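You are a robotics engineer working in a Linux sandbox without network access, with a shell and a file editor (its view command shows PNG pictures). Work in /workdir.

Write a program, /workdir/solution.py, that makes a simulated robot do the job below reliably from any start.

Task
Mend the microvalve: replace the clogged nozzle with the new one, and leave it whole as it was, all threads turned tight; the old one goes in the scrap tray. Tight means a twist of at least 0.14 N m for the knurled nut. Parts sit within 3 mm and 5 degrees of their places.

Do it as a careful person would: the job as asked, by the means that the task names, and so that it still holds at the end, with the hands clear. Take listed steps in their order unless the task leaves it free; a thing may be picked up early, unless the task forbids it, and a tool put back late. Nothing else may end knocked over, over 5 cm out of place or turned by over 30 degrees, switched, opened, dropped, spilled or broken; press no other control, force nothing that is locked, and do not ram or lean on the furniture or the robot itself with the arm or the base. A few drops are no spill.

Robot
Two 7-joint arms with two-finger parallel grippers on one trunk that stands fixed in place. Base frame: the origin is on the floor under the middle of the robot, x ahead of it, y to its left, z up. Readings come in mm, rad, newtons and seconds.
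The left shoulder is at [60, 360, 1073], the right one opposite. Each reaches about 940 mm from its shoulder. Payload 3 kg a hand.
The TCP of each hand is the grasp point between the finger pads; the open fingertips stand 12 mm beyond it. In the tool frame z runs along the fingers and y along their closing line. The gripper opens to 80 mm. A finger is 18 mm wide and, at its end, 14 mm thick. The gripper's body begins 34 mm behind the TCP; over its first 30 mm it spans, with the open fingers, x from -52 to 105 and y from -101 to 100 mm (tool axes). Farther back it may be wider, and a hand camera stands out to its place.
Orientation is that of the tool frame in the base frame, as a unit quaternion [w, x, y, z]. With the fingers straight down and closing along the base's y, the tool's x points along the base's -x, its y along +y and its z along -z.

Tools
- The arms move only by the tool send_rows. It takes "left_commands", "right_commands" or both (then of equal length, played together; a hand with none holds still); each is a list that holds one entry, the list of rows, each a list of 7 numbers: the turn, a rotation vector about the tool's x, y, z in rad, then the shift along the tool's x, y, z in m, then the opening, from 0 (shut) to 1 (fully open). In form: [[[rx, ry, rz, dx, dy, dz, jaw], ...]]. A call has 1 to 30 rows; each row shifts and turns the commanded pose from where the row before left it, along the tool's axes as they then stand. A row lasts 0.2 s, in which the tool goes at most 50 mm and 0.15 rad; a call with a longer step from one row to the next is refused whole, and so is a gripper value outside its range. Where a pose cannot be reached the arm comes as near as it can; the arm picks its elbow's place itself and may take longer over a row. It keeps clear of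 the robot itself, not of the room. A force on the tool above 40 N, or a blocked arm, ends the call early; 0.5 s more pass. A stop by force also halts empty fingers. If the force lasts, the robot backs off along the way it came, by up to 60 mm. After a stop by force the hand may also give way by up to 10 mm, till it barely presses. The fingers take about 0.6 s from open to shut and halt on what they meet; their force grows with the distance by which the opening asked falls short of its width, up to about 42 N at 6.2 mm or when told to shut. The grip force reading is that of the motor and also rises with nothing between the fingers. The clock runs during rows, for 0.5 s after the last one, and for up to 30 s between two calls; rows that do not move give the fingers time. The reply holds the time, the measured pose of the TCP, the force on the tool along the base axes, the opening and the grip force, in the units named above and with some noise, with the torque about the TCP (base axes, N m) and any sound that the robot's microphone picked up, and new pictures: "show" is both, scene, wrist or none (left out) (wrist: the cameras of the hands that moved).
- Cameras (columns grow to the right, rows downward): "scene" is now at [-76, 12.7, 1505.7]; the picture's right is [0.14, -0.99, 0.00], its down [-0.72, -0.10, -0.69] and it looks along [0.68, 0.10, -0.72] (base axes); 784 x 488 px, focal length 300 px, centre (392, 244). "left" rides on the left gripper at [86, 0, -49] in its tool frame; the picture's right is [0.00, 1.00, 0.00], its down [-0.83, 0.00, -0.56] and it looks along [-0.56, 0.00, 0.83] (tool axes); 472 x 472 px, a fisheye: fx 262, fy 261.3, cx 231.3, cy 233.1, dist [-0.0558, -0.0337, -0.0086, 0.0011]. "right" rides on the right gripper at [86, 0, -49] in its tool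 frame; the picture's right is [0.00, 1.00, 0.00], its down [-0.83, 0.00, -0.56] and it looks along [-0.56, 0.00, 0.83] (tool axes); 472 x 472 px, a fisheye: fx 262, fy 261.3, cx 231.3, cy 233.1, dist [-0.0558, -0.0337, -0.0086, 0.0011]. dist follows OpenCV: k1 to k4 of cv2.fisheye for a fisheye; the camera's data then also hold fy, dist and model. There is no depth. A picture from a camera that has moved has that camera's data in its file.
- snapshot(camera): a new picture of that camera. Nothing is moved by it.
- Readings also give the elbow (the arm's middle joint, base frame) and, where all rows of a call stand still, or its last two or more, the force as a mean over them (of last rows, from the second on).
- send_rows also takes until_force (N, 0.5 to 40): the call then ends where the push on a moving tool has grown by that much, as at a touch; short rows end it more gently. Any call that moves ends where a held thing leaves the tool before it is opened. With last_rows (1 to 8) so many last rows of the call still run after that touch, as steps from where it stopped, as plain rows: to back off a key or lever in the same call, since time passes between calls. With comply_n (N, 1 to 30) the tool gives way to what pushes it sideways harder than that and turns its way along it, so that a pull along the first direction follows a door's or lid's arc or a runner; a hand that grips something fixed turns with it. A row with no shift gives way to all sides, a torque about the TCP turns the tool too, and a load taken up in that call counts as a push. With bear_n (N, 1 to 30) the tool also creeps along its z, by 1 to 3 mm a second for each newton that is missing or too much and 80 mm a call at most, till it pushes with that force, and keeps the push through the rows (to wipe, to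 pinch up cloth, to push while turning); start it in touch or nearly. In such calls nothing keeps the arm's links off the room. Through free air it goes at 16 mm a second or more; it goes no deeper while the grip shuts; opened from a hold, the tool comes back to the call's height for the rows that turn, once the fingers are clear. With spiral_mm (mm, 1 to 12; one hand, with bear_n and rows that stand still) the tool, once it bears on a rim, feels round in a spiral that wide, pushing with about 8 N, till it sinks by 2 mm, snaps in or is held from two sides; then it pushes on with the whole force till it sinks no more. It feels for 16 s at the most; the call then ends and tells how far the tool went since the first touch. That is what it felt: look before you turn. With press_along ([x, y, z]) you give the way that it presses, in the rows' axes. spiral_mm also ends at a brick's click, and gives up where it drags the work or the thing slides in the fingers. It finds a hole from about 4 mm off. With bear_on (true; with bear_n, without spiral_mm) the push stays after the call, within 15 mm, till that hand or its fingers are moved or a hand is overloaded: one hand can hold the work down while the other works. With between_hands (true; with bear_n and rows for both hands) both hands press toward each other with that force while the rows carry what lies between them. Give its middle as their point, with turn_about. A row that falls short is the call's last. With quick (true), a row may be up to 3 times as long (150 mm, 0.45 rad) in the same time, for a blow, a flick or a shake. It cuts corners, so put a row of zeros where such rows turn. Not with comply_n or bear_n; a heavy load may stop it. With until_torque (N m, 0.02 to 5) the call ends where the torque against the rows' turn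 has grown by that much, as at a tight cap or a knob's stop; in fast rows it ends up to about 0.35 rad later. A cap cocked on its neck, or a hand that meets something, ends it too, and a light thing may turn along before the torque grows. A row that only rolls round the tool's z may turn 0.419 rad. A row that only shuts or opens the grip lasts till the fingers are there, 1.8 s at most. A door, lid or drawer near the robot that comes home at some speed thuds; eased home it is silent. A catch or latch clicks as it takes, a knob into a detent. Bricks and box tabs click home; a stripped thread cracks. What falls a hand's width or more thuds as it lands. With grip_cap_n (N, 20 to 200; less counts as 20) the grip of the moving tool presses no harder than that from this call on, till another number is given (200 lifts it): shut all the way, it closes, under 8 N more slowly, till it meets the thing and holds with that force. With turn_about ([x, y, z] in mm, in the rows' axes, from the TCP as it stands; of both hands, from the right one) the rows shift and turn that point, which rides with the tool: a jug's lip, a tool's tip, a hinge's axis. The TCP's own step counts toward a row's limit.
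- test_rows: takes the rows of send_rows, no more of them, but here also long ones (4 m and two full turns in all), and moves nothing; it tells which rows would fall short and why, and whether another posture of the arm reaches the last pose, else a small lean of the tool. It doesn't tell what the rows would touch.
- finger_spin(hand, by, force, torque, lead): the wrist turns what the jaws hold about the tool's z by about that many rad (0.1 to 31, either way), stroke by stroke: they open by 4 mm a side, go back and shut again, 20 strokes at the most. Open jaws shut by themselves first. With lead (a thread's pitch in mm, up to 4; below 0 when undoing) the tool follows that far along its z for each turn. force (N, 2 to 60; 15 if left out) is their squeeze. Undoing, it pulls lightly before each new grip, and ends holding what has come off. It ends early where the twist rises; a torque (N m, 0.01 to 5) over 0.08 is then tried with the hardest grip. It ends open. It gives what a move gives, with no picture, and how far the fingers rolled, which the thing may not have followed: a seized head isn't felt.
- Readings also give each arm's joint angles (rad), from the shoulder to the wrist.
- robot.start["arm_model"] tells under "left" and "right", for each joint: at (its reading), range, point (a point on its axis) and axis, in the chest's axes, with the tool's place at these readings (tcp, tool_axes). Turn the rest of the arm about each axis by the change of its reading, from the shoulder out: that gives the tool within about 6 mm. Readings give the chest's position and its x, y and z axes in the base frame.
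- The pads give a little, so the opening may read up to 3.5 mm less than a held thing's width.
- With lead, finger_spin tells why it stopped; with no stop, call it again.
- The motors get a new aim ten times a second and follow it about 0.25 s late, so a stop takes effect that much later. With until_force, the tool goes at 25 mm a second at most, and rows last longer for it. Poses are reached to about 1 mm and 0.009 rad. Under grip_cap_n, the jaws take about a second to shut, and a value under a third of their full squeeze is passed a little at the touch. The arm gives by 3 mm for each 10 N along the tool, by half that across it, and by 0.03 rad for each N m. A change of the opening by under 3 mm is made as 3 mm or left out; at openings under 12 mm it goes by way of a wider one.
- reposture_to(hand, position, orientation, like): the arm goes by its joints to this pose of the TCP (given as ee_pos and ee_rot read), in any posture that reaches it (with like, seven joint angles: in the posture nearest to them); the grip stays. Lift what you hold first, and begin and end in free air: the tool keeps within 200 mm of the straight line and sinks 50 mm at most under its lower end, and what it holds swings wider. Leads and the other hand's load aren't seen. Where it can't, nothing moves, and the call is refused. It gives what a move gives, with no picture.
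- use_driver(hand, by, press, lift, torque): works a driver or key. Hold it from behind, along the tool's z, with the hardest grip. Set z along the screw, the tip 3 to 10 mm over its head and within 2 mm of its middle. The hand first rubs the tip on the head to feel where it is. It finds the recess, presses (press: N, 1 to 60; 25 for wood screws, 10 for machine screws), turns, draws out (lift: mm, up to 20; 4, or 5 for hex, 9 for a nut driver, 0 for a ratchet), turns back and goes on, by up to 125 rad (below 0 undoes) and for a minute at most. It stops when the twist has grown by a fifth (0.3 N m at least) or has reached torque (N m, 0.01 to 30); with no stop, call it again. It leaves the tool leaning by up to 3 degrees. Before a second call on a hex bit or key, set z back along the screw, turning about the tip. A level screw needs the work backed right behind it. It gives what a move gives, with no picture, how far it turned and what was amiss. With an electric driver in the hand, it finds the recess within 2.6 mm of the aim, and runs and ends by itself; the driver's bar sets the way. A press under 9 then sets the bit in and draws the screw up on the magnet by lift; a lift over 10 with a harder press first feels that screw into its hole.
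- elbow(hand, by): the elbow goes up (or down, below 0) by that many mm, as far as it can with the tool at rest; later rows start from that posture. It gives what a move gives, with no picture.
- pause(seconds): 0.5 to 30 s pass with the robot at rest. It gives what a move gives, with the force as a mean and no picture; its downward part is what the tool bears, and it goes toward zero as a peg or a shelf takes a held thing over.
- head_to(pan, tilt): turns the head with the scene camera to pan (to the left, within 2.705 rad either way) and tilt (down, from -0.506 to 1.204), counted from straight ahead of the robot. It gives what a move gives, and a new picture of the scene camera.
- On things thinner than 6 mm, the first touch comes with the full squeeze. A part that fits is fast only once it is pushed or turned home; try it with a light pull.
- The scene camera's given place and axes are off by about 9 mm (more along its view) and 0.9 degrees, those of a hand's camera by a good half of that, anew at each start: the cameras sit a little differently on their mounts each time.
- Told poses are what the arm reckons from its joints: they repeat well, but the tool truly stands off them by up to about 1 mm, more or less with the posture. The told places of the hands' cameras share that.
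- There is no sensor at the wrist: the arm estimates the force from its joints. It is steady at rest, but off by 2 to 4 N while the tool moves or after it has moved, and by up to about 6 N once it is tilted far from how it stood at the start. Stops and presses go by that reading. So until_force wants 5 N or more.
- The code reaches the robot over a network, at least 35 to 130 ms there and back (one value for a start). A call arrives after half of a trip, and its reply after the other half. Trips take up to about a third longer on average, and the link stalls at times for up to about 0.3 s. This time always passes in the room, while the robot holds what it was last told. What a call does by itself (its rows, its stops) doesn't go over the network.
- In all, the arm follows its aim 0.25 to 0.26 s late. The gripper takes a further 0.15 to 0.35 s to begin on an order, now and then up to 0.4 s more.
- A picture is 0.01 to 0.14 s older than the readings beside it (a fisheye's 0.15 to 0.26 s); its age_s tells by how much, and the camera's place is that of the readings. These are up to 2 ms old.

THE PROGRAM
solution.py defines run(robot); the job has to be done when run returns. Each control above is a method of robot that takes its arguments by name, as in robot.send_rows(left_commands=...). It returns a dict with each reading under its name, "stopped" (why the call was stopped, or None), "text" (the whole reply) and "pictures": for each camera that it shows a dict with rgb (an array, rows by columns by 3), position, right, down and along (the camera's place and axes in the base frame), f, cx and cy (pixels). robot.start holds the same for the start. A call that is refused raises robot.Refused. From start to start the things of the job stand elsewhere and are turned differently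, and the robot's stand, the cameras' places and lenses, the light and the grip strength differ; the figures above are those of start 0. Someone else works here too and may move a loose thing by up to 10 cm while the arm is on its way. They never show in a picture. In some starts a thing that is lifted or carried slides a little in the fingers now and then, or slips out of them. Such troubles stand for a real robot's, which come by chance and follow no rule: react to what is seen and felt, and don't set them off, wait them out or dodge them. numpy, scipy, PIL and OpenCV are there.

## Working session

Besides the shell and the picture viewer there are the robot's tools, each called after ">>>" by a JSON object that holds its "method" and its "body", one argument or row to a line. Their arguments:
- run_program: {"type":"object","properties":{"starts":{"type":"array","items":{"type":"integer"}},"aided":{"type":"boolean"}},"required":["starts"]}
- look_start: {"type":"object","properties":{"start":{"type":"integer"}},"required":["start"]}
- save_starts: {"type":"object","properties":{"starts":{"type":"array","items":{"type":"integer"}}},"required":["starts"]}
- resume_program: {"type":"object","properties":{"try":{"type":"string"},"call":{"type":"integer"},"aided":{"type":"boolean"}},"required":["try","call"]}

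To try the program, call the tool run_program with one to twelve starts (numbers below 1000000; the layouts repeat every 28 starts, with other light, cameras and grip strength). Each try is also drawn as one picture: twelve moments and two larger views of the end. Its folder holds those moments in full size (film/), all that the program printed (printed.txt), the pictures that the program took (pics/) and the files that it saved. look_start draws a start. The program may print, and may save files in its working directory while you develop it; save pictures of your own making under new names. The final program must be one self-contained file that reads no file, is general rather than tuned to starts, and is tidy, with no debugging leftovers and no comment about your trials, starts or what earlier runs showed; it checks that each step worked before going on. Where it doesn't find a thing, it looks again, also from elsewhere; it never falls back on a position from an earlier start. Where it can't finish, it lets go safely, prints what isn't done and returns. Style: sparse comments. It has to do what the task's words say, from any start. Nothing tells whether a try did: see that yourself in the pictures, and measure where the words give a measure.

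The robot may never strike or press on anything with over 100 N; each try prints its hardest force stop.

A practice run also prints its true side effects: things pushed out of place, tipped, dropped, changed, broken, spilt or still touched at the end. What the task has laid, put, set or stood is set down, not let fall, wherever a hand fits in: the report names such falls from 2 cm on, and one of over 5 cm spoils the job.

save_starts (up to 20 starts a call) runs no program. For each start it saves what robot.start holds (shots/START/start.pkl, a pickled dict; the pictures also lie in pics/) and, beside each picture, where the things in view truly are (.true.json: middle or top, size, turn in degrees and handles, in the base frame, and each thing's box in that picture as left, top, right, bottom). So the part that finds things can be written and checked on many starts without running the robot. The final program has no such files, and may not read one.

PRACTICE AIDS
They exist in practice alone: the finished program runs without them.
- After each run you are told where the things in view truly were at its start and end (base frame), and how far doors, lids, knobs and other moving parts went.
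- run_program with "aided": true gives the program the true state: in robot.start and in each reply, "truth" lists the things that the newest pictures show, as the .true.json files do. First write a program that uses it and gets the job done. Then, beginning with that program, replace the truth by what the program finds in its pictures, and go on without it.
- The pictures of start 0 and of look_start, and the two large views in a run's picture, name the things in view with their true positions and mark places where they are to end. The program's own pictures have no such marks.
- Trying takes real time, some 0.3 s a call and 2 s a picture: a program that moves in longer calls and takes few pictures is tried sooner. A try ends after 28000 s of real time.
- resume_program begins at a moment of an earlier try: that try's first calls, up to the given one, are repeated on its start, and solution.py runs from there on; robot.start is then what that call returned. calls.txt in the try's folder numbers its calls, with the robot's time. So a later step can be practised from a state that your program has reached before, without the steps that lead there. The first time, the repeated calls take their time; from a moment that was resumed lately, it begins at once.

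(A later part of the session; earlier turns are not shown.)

```bash
cd /workdir && cat src/30_things.py
```

```text
# ---------------------------------------------------------------- the things

# Bench frame: origin on the bench under the valve, x along the valve, y toward its back.
USUAL_BENCH_HEIGHT = 720.0
BENCH_AREA = ((-320, 340), (-225, 260))
SUPPORTS = Boxes.spanning((-600, 600, -500, 600, -40, 0), (-70, 70, -45, 45, 0, 8),
                          (-255, -105, -118, 62, 0, 6), (115, 225, 15, 65, 0, 6))
BRASS_FITTING = Boxes.spanning((-60, -47, -4.5, 4.5, 34, 45))
VALVE = BRASS_FITTING + Boxes.spanning(
    (-47, 47, -18, 18, 8, 58), (47, 58, -6, 6, 31, 44), (-38, 38, -33, 30, 8, 21), (-42, 42, -13, 13, 58, 66),
    (-36, -24, -6, 6, 66, 76), (24, 36, -6, 6, 66, 76), (-33, -27, -3, 3, 76, 97), (27, 33, -3, 3, 76, 97),
    (-2, 2, -2, 2, 66, 73))
PEGS = Boxes.spanning((-202, -194, -48, -8, 6, 14), (-166, -158, -48, -8, 6, 14), (-222, -218, -86, -81, 6, 14),
                      (-142, -138, -86, -81, 6, 14), (145, 150, 38, 42, 6, 13), (190, 195, 38, 42, 6, 13))
STUD_OFFSET, THREAD_PITCH, THREAD_LENGTH = 30.0, 1.0, 6.0
FULL_OPENING, FINGERTIP = 80.0, 12.0


class Grip:
    """Jaws across one of the axes (None: any across z), with the pads on the points and off the avoided ones."""

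    def __init__(self, axes, width, points, slack, avoid=np.zeros((0, 3)), spread=2.0):
        self.axes, self.width, self.points, self.slack = axes, width, points, slack
        self.avoid, self.spread = avoid, spread


class Shape:
    """A kind of thing about its middle.

    Each of its rests is the side that is up, the lean from which it settles there, and the regrips needed to stand it up.
    It is fitted with the first grip, the fingertips a rise above its underside, and goes in from entry above its seat.
    """

    def __init__(self, pieces, colour=None, tint=None, area=None, grips=(), rests=((Z, 0, 0),), boxes=None,
                 certain=0.55, rise=0.0, flats=0, symmetry=360, entry=0.0):
        self.pieces, self.colour, self.tint, self.area, self.certain = pieces, colour, tint, area, certain
        self.grips, self.rests, self.flats, self.symmetry, self.entry = grips, rests, flats, symmetry, entry
        self.corners = np.vstack(pieces)
        self.top, self.radius = self.corners[:, 2].max(), np.linalg.norm(self.corners, axis=1).max()
        self.boxes = boxes or Boxes.spanning(*[np.column_stack([p.min(0), p.max(0)]) for p in pieces])
        self.hold = pose(Z * (rise + FINGERTIP - self.below(np.eye(3))), FINGERS_DOWN @ turn(Z * flats))

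    def below(self, R):
        """How far the thing reaches under its middle when turned by R."""
        return -(self.corners @ R[2]).min()


def shank(low, high):
    return lattice([0], [0], np.arange(low, high + 0.1, 2))


def lying(steps):
    return [(up, 17, steps) for up in ring(1, 0, 12)]


def nozzle_shape(colour, tint, steps):
    hexagon = np.vstack([ring(9.8, z, 6, 30) for z in (-14.5, -4.5)])
    neck = np.vstack([ring(5.75, -4.5), ring(5.75, 6.5), ring(1, 14.5)])
    grips = [Grip(None, 17, shank(-13.5, -5.5), 35, spread=4.5),
             Grip(None, 11.5, shank(-3, 5), 20, avoid=np.vstack([ring(9.8, z) for z in (-14.5, -9.5, -4.5)])),
             Grip([Z], 29, np.zeros((3, 3)), 10)]
    return Shape([hexagon, neck], colour, tint, (60, 750), grips, [(Z, 22, 0)] + lying(steps),
                 rise=2.5, flats=30, symmetry=60, entry=7)


NEW_NOZZLE = nozzle_shape(lambda v: (v.yellow > 0.15) & (v.red > 0.04) & (v.red < 0.33), (1, 0, -1), 1)
OLD_NOZZLE = nozzle_shape(lambda v: (v.yellow > 0.1) & (v.red > v.yellow / 3) & (v.red < 0.36) & (v.level < 0.27),
                          (-1, -1, 0), 0)
HOOD = Shape([np.vstack([rounded(45, 17, 4.5, -23), rounded(45, 17, 4.5, 22.4), rounded(44.5, 16.5, 4.5, 23.5),
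                         rounded(43.4, 15.4, 4.5, 24)])],
             lambda v: (v.yellow < -0.13) & (v.red < -0.08), (-1, 0, 1), (900, 9000),
             [Grip([Y], 34, lattice(range(-36, 37, 8), [0], range(-18, 19, 6)), 20),
              Grip([Z], 47.5, np.vstack([lattice((-43, 43), range(-12, 13, 4), [0]),
                                         lattice(range(-40, 41, 5), (-16, 16), [0])]), 14)],
             [(Z, 15, 0), (X, 11, 1), (Y, 20, 2), (-X, 11, 1), (-Y, 20, 2), (-Z, 15, 2)], rise=22, entry=41)
PLATE = Shape([np.vstack([rounded(39.5, 12, 1, z) for z in (-4.5, 4.5)])], lambda v: v.red > 0.3, (1, -1, 0), (400, 2800),
              [Grip([Y], 24, lattice(range(-36, 37, 4), [0], (-2, 0, 2)), 25),
               Grip([Z], 9, lattice(range(-36, 37, 6), range(-9, 10, 6), [0]), 25)],
              [(Z, 25, 0), (X, 4, 1), (Y, 10, 2), (-X, 4, 1), (-Y, 10, 2), (-Z, 25, 0)], rise=2, entry=21)
NUT = Shape([np.vstack([ring(10.25, -3), ring(10.25, 7)]), np.vstack([ring(6, -7), ring(6, -3)])],
            grips=[Grip(None, 20.5, shank(-2, 6), 25)], rests=[(Z, 20, 0), *lying(1), (-Z, 20, 2)],
            certain=0.36, rise=3.5, symmetry=15, entry=12)
TRAY = Shape([np.vstack([rounded(55, 45, 5, 11), rounded(54, 44, 5, -9), rounded(52, 42, 5, -11)])],
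             lambda v: (v.yellow > 0.3) & (v.red < 0.2), (0.5, 0.5, -1), (4000, 20000),
             boxes=Boxes.spanning((-55, 55, -45, 45, -11, -7), (-55, -52, -45, 45, -7, 11), (52, 55, -45, 45, -7, 11),
                                  (-55, 55, -45, -42, -7, 11), (-55, 55, 42, 45, -7, 11)))


def nut_edges(T, eye):
    """The points of a nut's edges that show from the eye, and the edges' directions."""
    eye = apply(inv(T), eye)
    side = unit(np.cross(Z, eye))
    circles = np.vstack([ring(r, z, int(3 * r)) for r, z in ((9.9, 6.8), (10, -2.9), (5.9, -6.9), (3.4, 7), (3.4, -7))])
    flanks = np.vstack([shank(low, high) + s * r * side for r, low, high in ((10.1, -2, 6), (6, -6, -4)) for s in (-1, 1)])
    points, ways = np.vstack([circles, flanks]), np.vstack([unit(np.cross(Z, circles)), np.tile(Z, (len(flanks), 1))])
    x, y, z = (points + unit(eye - points) * np.arange(1.5, 22, 0.7)[:, None, None]).T
    hidden = ((np.hypot(x, y) < 9.7) & (np.abs(z - 2) < 4.7)) | ((np.hypot(x, y) < 5.6) & (np.abs(z + 4) < 2.8))
    return apply(T, points[~hidden.any(1)]), ways[~hidden.any(1)] @ T[:3, :3].T


def fit_nut(views, guesses, shifts):
    """The match and the pose of the best of the guesses, each tried at all the shifts."""
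    fits = []
    for T in guesses:
        match = np.mean([edge_match(view, *nut_edges(T, view.eye), shifts) for view in views], 0)
        fits.append((match.max(), shifted(T, shifts[match.argmax()])))
    return max(fits, key=lambda f: f[0])


class Part:
    """T is where it was last known to be; seat is its place on the valve, in the bench frame."""

    def __init__(self, name, shape, seat=None, fitted=True):
        self.name, self.shape, self.T = name, shape, None
        self.lost = self.tumbled = False
        self.seat = None if seat is None else pose(seat)
        self.fitted = fitted and seat is not None

    @property
    def boxes(self):
        return NOTHING if self.T is None else self.shape.boxes.at(self.T)

    @property
    def middle(self):
        return self.T[:3, 3]
```

```bash
cd /workdir && cat src/40_arm.py src/50_cell.py
```

```text
# ---------------------------------------------------------------- arms

WRIST_BACK, WRIST_ASIDE, STRETCH, TRUNK = 207.0, 88.0, 716.0, 280.0
ROLL_RANGE = (-209.0, 119.0)
HARDEST_GRIP = 200.0
CAMERA = np.array([86.0, 0.0, -49.0])


def fingers(gap):
    spans = []
    for s in (-1, 1):
        g = s * gap / 2
        spans += [(-9, 9, g, g + s * 14, -8, 12), (-10.5, 10.5, g, g + s * 21, -21, -8),
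                  (-10.5, 10.5, g, g + s * 27, -34, -21)]
    return Boxes.spanning(*spans)


PALM = Boxes.spanning((-22, 22, -101, 101, -50, -34), (-32, 32, -101, 101, -112, -50), (-52, -30, -19, 19, -82, -44),
                      (72, 84, -16, 16, -82, -55), (84, 106, -16, 16, -82, -48), (28, 80, -6, 6, -97, -65),
                      (-45, 45, -92, 45, -155, -107), (-48, 48, -48, 48, -260, -155))
HAND_CORNERS = (PALM + fingers(20)).corners()


def reach_under(T):
    """How far the hand reaches under its TCP."""
    return -(T[..., 2, :3] @ HAND_CORNERS.T).min(-1)


class Arm:
    def __init__(self, robot, side):
        self.robot, self.side, self.sign = robot, side, 1 if side == 'left' else -1
        chest = pose(robot.start['chest position'], np.transpose(robot.start['chest axes']))
        self.shoulder = apply(chest, robot.start['arm_model'][side]['point'][0])
        self.mount, self.calibrated = np.eye(4), False
        self.load = self.hold = self.grip = None
        self.sounds = ''
        self.read(robot.start)
        self.aim, self.opening = self.T, FULL_OPENING

    def read(self, reply):
        w, x, y, z = reply[self.side + '_ee_rot']
        self.T = pose(reply[self.side + '_ee_pos'], Rotation.from_quat([x, y, z, w]).as_matrix())
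        self.gap = reply[self.side + '_finger_gap']
        self.force = np.array(reply[self.side + '_force'])
        self.reply, self.sounds = reply, self.sounds + str(reply.get('heard') or '')

    def wrist(self, T):
        """How far the arm is stretched at tool poses T, and the last joint's angle."""
        z, x = T[..., :3, 2], T[..., :3, 0]
        back = self.shoulder - T[..., :3, 3] + WRIST_BACK * z
        along = np.sum(back * z, -1)
        across = back - along[..., None] * z
        roll = self.sign * np.degrees(np.arctan2(np.sum(np.cross(x, across) * z, -1), np.sum(x * across, -1)))
        middle = np.mean(ROLL_RANGE)
        return np.hypot(np.linalg.norm(across, axis=-1) - WRIST_ASIDE, along), middle + wrap(roll - middle)

    def leeway(self, T):
        """Least of the spare stretch, the spare roll and the wrist's room before the trunk."""
        stretch, roll = self.wrist(T)
        ahead = T[..., 0, 3] - WRIST_BACK * T[..., 0, 2]
        return np.min([STRETCH - stretch, roll - ROLL_RANGE[0] - 6, ROLL_RANGE[1] - roll - 6, (ahead - TRUNK) / 3], 0)

    def lean_and_heading(self, T):
        lean = swing(-Z, T[:3, 2])
        heading = bearing(-(lean.T @ T[:3, 0]))
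        near = bearing(T[:3, 3] - self.shoulder) + self.sign * self.wrist(T)[1]
        return Rotation.from_matrix(lean).as_rotvec(degrees=True), near + wrap(heading - near)

    def line(self, a, b, step=35.0):
        """Poses from a to b, turning the way round that the last joint allows."""
        (lean_a, head_a), (lean_b, head_b) = self.lean_and_heading(a), self.lean_and_heading(b)
        shift, lean, head = b[:3, 3] - a[:3, 3], lean_b - lean_a, head_b - head_a
        n = int(max(np.linalg.norm(shift) / step, np.hypot(np.linalg.norm(lean), head) / 7.5)) + 1
        return [pose(a[:3, 3] + t * shift, turn(lean_a + t * lean) @ turn(Z * (head_a + t * head)) @ FINGERS_DOWN)
                for t in np.arange(1, n + 1) / n]

    def path(self, stops):
        poses = []
        for before, stop in zip([self.aim, *stops], stops):
            sinking = angle_between((stop - before)[:3, 3], -Z) < 20
            poses += self.line(before, stop, 20 if sinking else 35)
        return poses

    def rows(self, poses, openings):
        rows = []
        for before, after, opening in zip([self.aim, *poses], poses, openings):
            step = inv(before) @ after
            row = [*Rotation.from_matrix(step[:3, :3]).as_rotvec(), *step[:3, 3] / 1000, opening / FULL_OPENING]
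            rows.append([float(v) for v in row])
        return {self.side + '_commands': [rows]}

    def reaches(self, stops):
        poses = self.path(stops)
        poses = poses[::-1 - len(poses) // 30][::-1]
        return 'every row is in reach' in self.robot.test_rows(**self.rows(poses, [self.opening] * len(poses)))['text']

    def play(self, poses, openings=None, **options):
        """Runs through the poses, one a row. False if the call was stopped."""
        openings = [self.opening] * len(poses) if openings is None else openings
        for i in range(0, len(poses), 30):
            self.read(self.robot.send_rows(**self.rows(poses[i:i + 30], openings[i:i + 30]), **options))
            self.aim, self.opening = poses[i:i + 30][-1], openings[i:i + 30][-1]
            if self.reply['stopped'] or 'bear_n' in options:
                self.aim = self.T
            if self.reply['stopped']:
                return False
        return True

    def go(self, *stops, exact=False):
        """Moves through free air and comes to rest; with exact, corrects what is left of the error."""
        poses = self.path(stops)
        for _ in range(3 if exact else 1):
            if not self.play(poses + [stops[-1]] * 3):
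                return False
            error = self.T[:3, 3] - self.aim[:3, 3]
            if np.linalg.norm(error) > 6:
                self.aim = self.T
                return False
            skew = Rotation.from_matrix(self.T[:3, :3] @ self.aim[:3, :3].T).as_rotvec(degrees=True)
            self.aim = nudged(self.aim, np.concatenate([0.7 * error, 0.4 * skew]))
            poses = self.line(self.aim, stops[-1])
            if np.linalg.norm(error) < 0.5:
                break
        return True

    def feel(self, goal, force=6.0):
        """Creeps toward the goal. True if something stopped the hand."""
        return not self.play(self.line(self.aim, goal, 4.0), until_force=force)

    def jaws(self, opening):
        self.play([self.aim] * 2, [min(opening, FULL_OPENING)] * 2, grip_cap_n=HARDEST_GRIP)

    def grasp(self, grip):
        self.jaws(0.0)
        return self.holds(grip)

    def holds(self, grip):
        return grip.width - 4.0 < self.gap < grip.width + grip.spread

    def body(self):
        boxes = PALM + fingers(max(self.gap, self.opening))
        return boxes + self.load.shape.boxes.at(self.hold) if self.load else boxes

    def view(self):
        picture = self.robot.snapshot(camera=self.side)['pictures'][self.side]
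        return View(picture, self, fingers(self.gap).at(self.T))


# ---------------------------------------------------------------- the work cell

HOVER, OVERHEAD = 40.0, 300.0


class Cell:
    """What is known of the bench, and moving the hands about it."""

    def __init__(self, robot):
        self.robot = robot
        self.arms = [Arm(robot, 'left'), Arm(robot, 'right')]
        self.main = self.active = self.bench = None
        self.leaflet = NOTHING
        self.hood = Part('hood', HOOD, (0, 0, 82))
        self.nuts = [Part('nut', NUT, (s * STUD_OFFSET, 0, 92)) for s in (-1, 1)]
        self.plate = Part('heater plate', PLATE, (0, 0, 80.5))
        self.old = Part('clogged nozzle', OLD_NOZZLE, (0, 0, 80.5))
        self.new = Part('new nozzle', NEW_NOZZLE, (0, 0, 80.5), fitted=False)
        self.tray = Part('scrap tray', TRAY)
        self.parts = [self.hood, *self.nuts, self.plate, self.old, self.new, self.tray]

    @property
    def level(self):
        return self.bench[2, 3]

    def uprights(self, without=None):
        boxes = (VALVE + PEGS).at(self.bench) + self.leaflet
        for part in self.parts:
            if part is not without and part not in [arm.load for arm in self.arms]:
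                boxes += part.boxes
        return boxes

    def obstacles(self, without=None):
        return self.uprights(without) + SUPPORTS.at(self.bench)

    def floor_under(self, point):
        floors = SUPPORTS.at(self.bench) + self.tray.boxes
        return self.level + 200 - floors.hit(np.array([*point[:2], self.level + 200]), -Z[None])[0]

    def on_bench(self, point):
        return all(low < c < high for c, (low, high) in zip(apply(inv(self.bench), point), BENCH_AREA))

    def rest_pose(self, arm):
        return pose(arm.shoulder + [280, arm.sign * 80, 50], hand_axes(0))

    def withdraw(self, arm):
        goal = self.rest_pose(arm)
        if self.bench is None:
            arm.go(shifted(arm.aim, Z * max(0, goal[2, 3] - arm.aim[2, 3])), goal)
        elif np.linalg.norm(arm.T[:3, 3] - goal[:3, 3]) > 20:
            self.travel(arm, goal)

    def route(self, arm, start, goal, margin):
        """The lowest up, across and down way that keeps the margin."""
        body, obstacles = arm.body(), self.obstacles()
        lowest = max(start[2, 3], goal[2, 3])
        for z in np.arange(lowest, max(lowest + 1, self.level + 380), 15):
            up, over = shifted(start, Z * (z - start[2, 3])), shifted(goal, Z * (z - goal[2, 3]))
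            across = np.array(arm.line(up, over, 12))
            upright = np.array(arm.line(start, up, 12) + arm.line(over, goal, 12))
            at_ends = body.clearance([start, goal], obstacles).min()
            if (min(arm.leeway(across).min(), arm.leeway(upright).min()) > min(0, arm.leeway(start)) - 4
                    and body.clearance(across, obstacles).min() >= margin
                    and body.clearance(upright, obstacles).min() >= min(margin, at_ends) - 2):
                return [up, over, goal]
        return None

    def way(self, arm, goal, *beyond):
        """Stops to the goal that keep clear and that the arm can follow, also to the poses beyond."""
        near = unit((arm.shoulder - self.bench[:3, 3]) * [1, 1, 0])
        via = pose(self.bench[:3, 3] + 70 * near + Z * 230, hand_axes(bearing(-near)))
        for margin, goals in ((14, [goal]), (6, [goal]), (6, [via, goal])):
            legs = [self.route(arm, a, b, margin) for a, b in zip([arm.aim, *goals], goals)]
            if all(legs) and arm.reaches(sum(legs, []) + list(beyond)):
                return sum(legs, [])
        return None

    def travel(self, arm, goal):
        """False if the hand lost its load or was stopped on the way."""
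        stops = self.way(arm, goal) or self.route(arm, arm.aim, goal, 2)
        if not stops:
            raise Trouble('there is no clear way for the hand')
        return arm.go(*stops)

    def look(self, arm, point, ranges=(130, 170, 220, 290), earlier=(), without=None, face=None):
        """A picture of the point from a clear place, at an angle to the earlier views or onto a face."""
        options = []
        for heading, pitch, aside, distance in itertools.product(range(0, 360, 15), (-15, 0, 15, 30), (12, 34), ranges):
            R = hand_axes(heading, pitch)
            sight = R @ turn(-Y * aside) @ Z
            cost = (distance - ranges[0]) / 5 + abs(pitch) / 1.5 + abs(aside + pitch - 34) / 4
            cost += sum(max(0, 48 - angle_between(sight, point - view.eye)) * 1.5 for view in earlier)
            if face is not None:
                cost += 3 * max(0, angle_between(-sight, face) - 45)
            options.append((cost, pose(point - distance * sight - R @ CAMERA, R)))
        costs, poses = map(np.array, zip(*options))
        costs += np.abs(arm.wrist(poses)[1] - arm.wrist(arm.aim)[1]) / 15
        fine = arm.leeway(poses) > 4
        costs, poses = costs[fine], poses[fine]
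        costs[arm.body().clearance(poses, self.obstacles()) < 14] = np.inf
        screens, marks = self.uprights(without), point + np.vstack([ring(12, -6, 4), [0, 0, 10]])
        for i in np.argsort(costs)[:300]:
            eye = apply(poses[i], CAMERA)
            costs[i] += 20 * np.sum(screens.hit(eye, unit(marks - eye)) < np.linalg.norm(marks - eye, axis=1) - 8)
        for i in np.argsort(costs)[:10]:
            stops = np.isfinite(costs[i]) and self.way(arm, poses[i])
            if stops and arm.go(*stops):
                return arm.view()
        raise Trouble('the hand camera cannot be brought there')
```

```bash
cd /workdir && cat src/60_finding.py
```

```text
class Finder(Cell):
    """Finding the valve and the loose things."""

    def hood_guesses(self, view):
        guesses = []
        for blob in view.blobs((view.yellow < -0.19) & (view.red < -0.14), least=40):
            point = view.on_level(blob.mean(0), USUAL_BENCH_HEIGHT + self.hood.seat[2, 3])
            area = len(blob) * (np.linalg.norm(point - view.eye) / view.lens['f']) ** 2
            if 1200 < area < 12000 and np.linalg.norm(point[:2]) < 1000:
                guesses.append(point)
        return sorted(guesses, key=lambda p: np.linalg.norm(p[:2]))

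    def overhead_pair(self, arm, point):
        """Two pictures from above everything, a sideways step apart."""
        heading = bearing(point * [1, 1, 0])
        R, views = hand_axes(heading, 5), []
        for side in (arm.sign, -arm.sign):
            T = pose([*(point + turn(Z * heading) @ [-90, 70 * side, 0])[:2], USUAL_BENCH_HEIGHT + OVERHEAD + 20], R)
            while arm.wrist(T)[0] > STRETCH - 15:
                T = shifted(T, 10 * unit((arm.shoulder - T[:3, 3]) * [1, 1, 0]))
            if not (self.travel(arm, T) if self.bench is not None else arm.go(T)):
                raise Trouble('the arm was stopped on its way')
            views.append(arm.view())
        return views

    def mask(self, part, view):
        """The pixels of the part's colour, but for those on other things like it."""
        mask = part.shape.colour(view)
        if part in (self.old, self.new):
            other = self.old.boxes + self.tray.boxes if part is self.new else self.new.boxes
            pixels = np.argwhere(mask)
            depth = (BRASS_FITTING.at(self.bench) + other).hit(view.eye, view.rays(pixels[:, ::-1]), 3.0)
            mask[tuple(pixels[np.isfinite(depth)].T)] = False
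        return mask

    def patch_at(self, part, view, point):
        """The largest patch of the part's colour about the point's place in the picture."""
        mask, sight = part.shape.colour(view), point - view.eye
        pixels = np.argwhere(mask)
        rays = view.rays(pixels[:, ::-1])
        mask[tuple(pixels[np.linalg.norm(np.cross(rays, sight), axis=1) > 1.6 * part.shape.radius].T)] = False
        pixel, span = view.project(point), part.shape.radius * view.lens['f'] / np.linalg.norm(sight)
        blobs = [b for b in view.blobs(mask, least=25) if np.linalg.norm(b - pixel, axis=1).min() < 0.5 * span]
        return max(blobs, key=len, default=None)

    def rim(self, shape, view, blob, screens=NOTHING, depth=np.inf, about=None):
        """The outline points that are not hidden and lie near the shape at the pose given."""
        pixels = view.outline(blob, shape.tint)
        rays = view.rays(pixels)
        keep = (screens.hit(view.eye, rays, 2.0) >= depth) & np.isinf(view.fingers.hit(view.eye, rays, 1.5))
        if about is not None and keep.any():
            keep &= np.abs(off_silhouette(shape.pieces, about, view.T, view.own_rays(pixels))) < 0.35 * shape.radius + 3
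        return view, pixels[keep]

    def hood_rims(self, views, point):
        blobs = [(view, self.patch_at(self.hood, view, point)) for view in views]
        rims = [self.rim(HOOD, view, blob) for view, blob in blobs if blob is not None]
        return [rim for rim in rims if len(rim[1]) > 30]

    def place_valve(self, hood):
        yaw = bearing(hood[:3, 0])
        if turn(Z * yaw)[:2, 1] @ hood[:2, 3] < 0:
            yaw += 180
        self.bench = pose(hood[:3, 3], turn(Z * yaw)) @ inv(self.hood.seat)
        for part in self.parts:
            if part.fitted:
                part.T = self.bench @ part.seat

    def find_valve(self):
        """Returns the arm that found it and its two overhead pictures."""
        for arm in self.arms:
            self.withdraw(arm)
        pan, tilt = self.robot.start['head pan, tilt']
        for aside in (0, 0.5, -0.5):
            view = View(self.robot.head_to(pan=pan + aside, tilt=tilt)['pictures']['scene'])
            for point in self.hood_guesses(view)[:3]:
                arm = self.active = self.nearer_arm(point + [0, -55, 0])
                views = self.overhead_pair(arm, point)
                rims = self.hood_rims(views, point)
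                if len(rims) == 2:
                    point, _ = crossing(*(a for v, pixels in rims for a in (v.eye, v.rays(pixels.mean(0)))))
                    fits = [fit_pose(HOOD.pieces, pose(point, turn(Z * yaw)), rims, sliding(30, 40) + [[0, 0, 20, 0, 0, 0]])
                            for yaw in range(0, 180, 45)]
                    hood, match = max(fits, key=lambda f: f[1])
                    if match > 0.5:
                        self.place_valve(hood)
                        return arm, views
                self.withdraw(arm)
        raise Trouble('the valve was not found')

    def nearer_arm(self, point):
        return min(self.arms, key=lambda arm: np.linalg.norm(point - arm.shoulder))

    def adjust_mount(self, arm, rims, height_known):
        """Fits the camera's seat on the hand and the hood's pose to several views."""
        rays = [(view.told, view.own_rays(pixels)) for view, pixels in rims]
        spread = np.array([4, 4, 8, 0.5, 0.5, 0.5, 20, 20, 0.01 if height_known else 10, 0.01, 0.01, 10])

        def misses(x):
            mount, hood = nudged(np.eye(4), x[:6]), nudged(self.hood.T, x[6:])
            return [off_silhouette(HOOD.pieces, hood, told @ mount, own) * 150 / np.linalg.norm((hood - told)[:3, 3])
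                    for told, own in rays]

        x = np.zeros(12)
        for scale in (3.0, 0.4):
            x = least_squares(lambda x: np.concatenate([x / spread] + [0.4 * softened(m / scale) for m in misses(x)]),
                              x, method='lm', xtol=1e-5, ftol=1e-5).x
        if np.median(np.abs(np.concatenate(misses(x)))) > 0.6:
            return False
        arm.mount, self.hood.T = nudged(np.eye(4), x[:6]), nudged(self.hood.T, x[6:])
        return True

    def touch_top(self, arm, point, heading):
        """The height of what lies under the shut fingers near the point."""
        touch = pose(point + Z * FINGERTIP, hand_axes(heading))
        self.travel(arm, shifted(touch, Z * 25))
        if arm.opening > 0:
            arm.jaws(0.0)
        arm.go(shifted(touch, Z * 10))
        felt = arm.feel(shifted(touch, -Z * 10))
        height = arm.T[2, 3] - FINGERTIP - 0.5
        arm.go(shifted(touch, Z * 25))
        return height if felt else None

    def calibrate(self, arm, views=()):
        """Looks at the hood from several sides. On the valve it also gives the valve's exact place."""
        on_valve, close = self.hood.fitted and arm is self.main, []
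        for count in range(1, 8):
            close.append(self.look(arm, self.hood.middle, (150, 190, 240), close[-3:], self.hood))
            rims = self.hood_rims([*views, *close], self.hood.middle)
            if count >= 4 and len(rims) >= 4 and self.adjust_mount(arm, rims, not on_valve):
                break
        else:
            raise Trouble('the hand camera could not be calibrated')
        if on_valve:
            self.place_valve(self.hood.T)
            top = self.touch_top(arm, apply(self.hood.T, Z * HOOD.top), self.work_heading(arm)[0])
            arm.jaws(FULL_OPENING)
            if top is None:
                raise Trouble('the hood is not where it was seen')
            self.hood.T[2, 3] = top - HOOD.top
            self.adjust_mount(arm, rims, True)
            self.place_valve(self.hood.T)
        arm.calibrated = True

    def work_heading(self, arm):
        """The heading along the valve that leaves the arm most leeway at the nuts, and that leeway."""
        options = []
        for heading in bearing(self.bench[:3, 0]) + np.array([0, 180]):
            poses = np.array([pose(apply(self.bench, nut.seat[:3, 3] + Z * 10), hand_axes(heading + a))
                              for nut in self.nuts for a in (-55, 0, 55)])
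            options.append((arm.leeway(poses).min(), -abs(arm.wrist(poses[1])[1]), heading))
        leeway, _, heading = max(options)
        return heading, leeway

    def measure_leaflet(self, views):
        points = apply(inv(self.bench), printed_points(*views))
        points = points[(points[:, 1] > 60) & (np.abs(points[:, :2]).max(1) < 500)
                        & (points[:, 2] > 15) & (points[:, 2] < OVERHEAD)]
        terms, best = np.column_stack([np.ones(len(points)), points[:, 0], points[:, 2]]), np.zeros(0, bool)
        for trio in np.random.default_rng(0).integers(0, max(1, len(points)), (300 * (len(points) > 9), 3)):
            plane = np.linalg.lstsq(terms[trio], points[trio, 1], rcond=None)[0]
            near = np.abs(terms @ plane - points[:, 1]) < 4
            if near.sum() > best.sum() and 0 < plane[2] < 1.2:
                best = near
        if best.sum() < 10:
            return False
        foot, askew, slope = np.linalg.lstsq(terms[best], points[best, 1], rcond=None)[0]
        along, normal = unit(np.array([1, askew, 0])), unit(np.array([-askew, 1, -slope]))
        face = pose((0, foot, 0), np.column_stack([along, normal, np.cross(along, normal)]))
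        extent = apply(inv(face), points[best])[:, 0]
        self.leaflet = Boxes.spanning((extent.min() - 70, extent.max() + 70, 0, 60, 0, 320)).at(self.bench @ face)
        return True

    def use(self, arm):
        if self.active is not arm:
            self.withdraw(self.active)
            self.active = arm
        if not arm.calibrated:
            if not self.hood.fitted:
                self.overhead_pair(arm, self.hood.middle)
            self.calibrate(arm)
        return arm

    def sightings(self, part, view):
        """Places where the picture shows something like the part, each with its pixels."""
        shape, found = part.shape, []
        for blob in view.blobs(self.mask(part, view)):
            point = view.on_level(blob.mean(0), self.level + 0.8 * shape.top)
            distance = np.linalg.norm(point - view.eye)
            if (self.on_bench(point) and view.inside(blob.mean(0))
                    and shape.area[0] < len(blob) * (distance / view.lens['f']) ** 2 < shape.area[1]
                    and self.leaflet.hit(view.eye, unit(point - view.eye)[None])[0] > distance - 10):
                found.append((point, blob))
        return found

    def nearest_sighting(self, part, view, near, within):
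        """The sighting whose line of sight passes nearest to that place."""
        found = [(np.linalg.norm(np.cross(unit(point - view.eye), near - view.eye)), point, blob)
                 for point, blob in self.sightings(part, view)]
        distance, point, blob = min(found, key=lambda f: f[0], default=(np.inf, None, None))
        return (point, blob) if distance < within else None

    def shows(self, part, view, points):
        """Which of the points are in the picture and not behind other known things."""
        sight = points - view.eye
        shown = view.inside(view.project(points))
        depth = (self.uprights(part) + view.fingers).hit(view.eye, unit(sight[shown]), 2.0)
        shown[shown] = depth > np.linalg.norm(sight[shown], axis=1) + 6
        return shown

    def nut_at(self, views, near, step):
        """The match and the pose of a nut resting about there, with any side up."""
        floors = {round(self.floor_under(point), 1) for point in near + ring(7, 0, 4)}
        turns = [np.eye(3), turn(X * 180)] + [turn(Z * a) @ turn(Y * 90) for a in np.arange(0, 360, 20 * step)]
        guesses = [pose([*near[:2], floor + NUT.below(R)], R) for floor in floors for R in turns]
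        return fit_nut(views, guesses, square(10, step))

    def nut_sightings(self, nut, view):
        """The likeliest places of a nut: where edges of all directions crowd on the bench, and fit one."""
        us, vs = (np.arange(low, high, 2.0) for low, high in BENCH_AREA)
        grid = apply(self.bench, lattice(us, vs, [9]))
        pixels, shown = view.project(grid), self.shows(nut, view, grid) & (np.linalg.norm(grid - view.eye, axis=1) < 380)
        a, b, strength = (cv2.GaussianBlur((view.sample(cv2.GaussianBlur(image, (0, 0), 1), pixels) * shown)
                                           .reshape(len(us), -1), (0, 0), 3) for image in view.edges)
        rough = strength - np.hypot(a, b)
        peaks = np.flatnonzero((rough == cv2.dilate(rough, np.ones((9, 9)))) & (rough > 0.3))
        screws, found = SUPPORTS.at(self.bench).corners(), []
        for i in peaks[np.argsort(-rough.flat[peaks])][:12]:
            match, T = self.nut_at([view], grid[i], 1.25)
            likeness = match * rough.flat[i] - 0.1 * (np.linalg.norm(screws - T[:3, 3], axis=1).min() < 20)
            found.append((likeness, T[:3, 3]))
        return [point for likeness, point in sorted(found, key=lambda f: -f[0]) if likeness > 0.09]

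    def part_rim(self, part, view, point, blob, about=None):
        return self.rim(part.shape, view, blob, self.uprights(part), np.linalg.norm(point - view.eye) + 5, about)

    def fit_resting(self, part, rims, point):
        """The best pose on the floor there, with any side up, or else a free one."""
        shape = part.shape
        floor = self.level if part is self.tray else self.floor_under(point)
        fits = []
        for up in (Z, Y, X)[:len(shape.rests)]:
            for yaw in range(0, 360 if len(shape.pieces) > 1 else 180, 45):
                R = turn(Z * yaw) @ swing(up, Z)
                fits.append(fit_pose(shape.pieces, pose([*point[:2], floor + shape.below(R)], R), rims, sliding(20, 40)))
            fits.sort(key=lambda f: -f[1])
            if fits[0][1] > 0.8:
                return fits[0]
        T, match = fits[0]
        if len(rims) > 1 and part is not self.tray:
            free, better = max((fit_pose(shape.pieces, pose(point, start[:3, :3]), rims, np.diag([10, 10, 10, 40, 40, 40]))
                                for start, _ in fits[:8]), key=lambda f: f[1])
            differs = angle_between(free[2, :3], T[2, :3]) > 8 or abs(free[2, 3] - T[2, 3]) > 2.5
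            if better > match + 0.08 and differs and (len(shape.pieces) > 1 or self.propped(part, free)):
                return free, better
        return T, match

    def propped(self, part, T):
        """Whether something is there for the part to lean on at that pose."""
        floors = [self.floor_under(corner) for corner in apply(T, part.shape.corners)]
        return np.ptp(floors) > 2 or part.shape.boxes.clearance(T, self.uprights(part))[0] < 4

    def measure(self, part, views, near):
        """The match and the pose of a loose part about that place, from views of it."""
        shape = part.shape
        if shape is NUT:
            views = [view for view in views if self.shows(part, view, near[None] + Z * 5)[0]]
            if len(views) < 3:
                return 0, None
            T = self.nut_at(views, near, 0.8)[1]
            return fit_nut(views, [nudged(T, [0, 0, 0, 0, 0, a]) for a in range(-8, 9, 4)], square(1, 0.25))
        seen = [(view, *s) for view in views for s in [self.nearest_sighting(part, view, near, shape.radius + 50)] if s][-2:]
        if len(seen) < min(2, len(views)):
            return 0, None
        point = seen[0][1]
        if len(seen) > 1:
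            point, miss = crossing(*(a for view, _, blob in seen for a in (view.eye, view.rays(blob.mean(0)))))
            if miss > 0.4 * shape.radius + 2 or not -5 < point[2] - self.level < 125:
                return 0, None
        rims = [rim for rim in (self.part_rim(part, view, point, blob) for view, _, blob in seen) if len(rim[1]) > 10]
        if not rims:
            return 0, None
        T, match = self.fit_resting(part, rims, point)
        if len(shape.pieces) == 1:
            last = np.eye(4) if part.T is None else part.T
            alike = [T @ np.diag([a, b, a * b, 1]) for a in (1, -1) for b in (1, -1)]
            T = max(alike, key=lambda S: 9 * S[2, 2] + np.sum(S[:3, :3] * last[:3, :3]))
        return match, T

    def confirm(self, part, view):
        """Refines the part's pose from one picture. False if it isn't about where it was."""
        shape, middle = part.shape, part.middle
        if shape is NUT:
            match, T = fit_nut([view], [part.T], square(5, 0.25))
            found = match > (0.25 if part.T[2, 2] > 0.9 else 0.17)
        else:
            blob = self.patch_at(part, view, middle)
            rim = () if blob is None else self.part_rim(part, view, middle, blob, part.T)
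            if not rim or len(rim[1]) < 12:
                return False
            T, match = fit_pose(shape.pieces, part.T, [rim], sliding(4, 10))
            found = match > 0.5
        if found and np.linalg.norm(T[:3, 3] - middle) < 5:
            part.T = T
            return True
        return False

    def darkest(self, arm, end):
        """How dark the hood's face toward that end of its z gets."""
        face = apply(self.hood.T, lattice(range(-38, 39, 2), range(-12, 13, 2), [end * HOOD.top]))
        view = self.look(arm, face.mean(0), (170, 220, 290), face=end * self.hood.T[:3, 2])
        return np.percentile(view.sample(view.level, view.project(face)), 5)

    def find_opening(self, arm):
        """Tells the hood's open side by touch if it stands, or by the dark inside if it has tumbled over."""
        hood, flipped = self.hood, False
        if hood.T[2, 2] > 0.98:
            top = apply(hood.T, Z * HOOD.top)
            heading = max(bearing(hood.T[:3, 0]) + np.array([-90, 90]), key=lambda h: arm.leeway(pose(top, hand_axes(h))))
            flipped = self.touch_top(arm, top, heading) is None
        elif hood.tumbled:
            flipped = self.darkest(arm, 1) < self.darkest(arm, -1)
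        hood.T, hood.tumbled = hood.T @ np.diag([1, -1, -1, 1]) if flipped else hood.T, False

    def close_look(self, part, point, earlier):
        ranges = (130, 170, 220, 290) if part.shape.radius < 30 else (200, 240, 290)
        return self.look(self.use(self.arm_for(point)), point, ranges, earlier[-2:], part)

    def inspect(self, part, near, views):
        """Looks at that place from more sides; the best match and pose of the part there."""
        best = 0, None
        for count in range(4):
            views = [*views, self.close_look(part, near, views)]
            if len(views) > 1:
                best = max(best, self.measure(part, views, near), key=lambda f: f[0])
            if best[0] > part.shape.certain or (count > 1 and best[0] < 0.55 * part.shape.certain):
                break
        return best

    def note_tray(self, views):
        for point, _ in self.sightings(self.tray, views[0]) + self.sightings(self.tray, views[-1]):
            match, T = self.measure(self.tray, views, point)
            if match > 0.35:
                self.tray.T = T
                return

    def search_views(self, part):
        """Pictures of where the part was last, then of all the bench; and whether each is a close one."""
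        views = []
        for _ in range(0 if part.T is None else 2):
            views.append(self.close_look(part, part.middle, views))
            yield views[-1], True
        places = apply(self.bench, [(u, v, 10) for u, v in ((0, -100), (190, -10), (-190, -60), (0, 100), (210, -150), (-200, 90))])
        for point in sorted(places, key=lambda p: 0 if part.T is None else np.linalg.norm(p - part.middle)):
            views = []
            for _ in range(2):
                views.append(self.look(self.use(self.arm_for(point)), point, (240, 300), views, part))
                if part is not self.tray and not self.confirm(self.tray, views[-1]):
                    self.note_tray(views[-1:])
                yield views[-1], False

    def locate(self, part):
        """Finds a loose part and measures how it lies."""
        tried, best = [], (0, None)
        for view, close in self.search_views(part):
            spots = self.nut_sightings(part, view) if part.shape is NUT else [p for p, _ in self.sightings(part, view)]
            for spot in [s for s in spots[:3] if all(np.linalg.norm(s - t) > 18 for t in tried)][:2]:
                tried.append(spot)
                near = close and np.linalg.norm(spot - view.eye) < 170 + 2 * part.shape.radius
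                best = max(best, self.inspect(part, spot, [view] * bool(near)), key=lambda f: f[0])
                if best[0] > part.shape.certain:
                    break
            if best[0] > part.shape.certain:
                break
        if best[0] < 0.55 * part.shape.certain:
            raise Trouble(f'the {part.name} was not found')
        part.T, part.lost = best[1], False
        if part is self.hood:
            self.find_opening(self.use(self.arm_for(part.middle)))

    def arm_for(self, point):
        """The main arm, unless the place is out of its reach."""
        if self.main.wrist(pose(point + Z * 10, FINGERS_DOWN))[0] < STRETCH + 60:
            return self.main
        return self.nearer_arm(point)

    def survey(self):
        arm, views = self.find_valve()
        self.main = arm
        if self.work_heading(arm)[1] < 10:
            self.main = max(self.arms, key=lambda a: self.work_heading(a)[1])
        if self.main is not arm:
            self.withdraw(arm)
            arm = self.active = self.main
            views = self.overhead_pair(arm, self.hood.middle)
        if not self.measure_leaflet(views):
            self.leaflet = Boxes.spanning((-350, 350, 120, 200, 0, OVERHEAD)).at(self.bench)
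        self.note_tray(views)
        self.calibrate(arm, views)
        self.measure_leaflet(views)
        self.note_tray(views)
        if self.tray.T is None:
            self.locate(self.tray)
        for point, _ in self.sightings(self.new, views[0]):
            if self.nearest_sighting(self.new, views[1], point, 12):
                self.new.T, self.new.lost = pose(point), True
        if self.new.T is None:
            self.locate(self.new)
```

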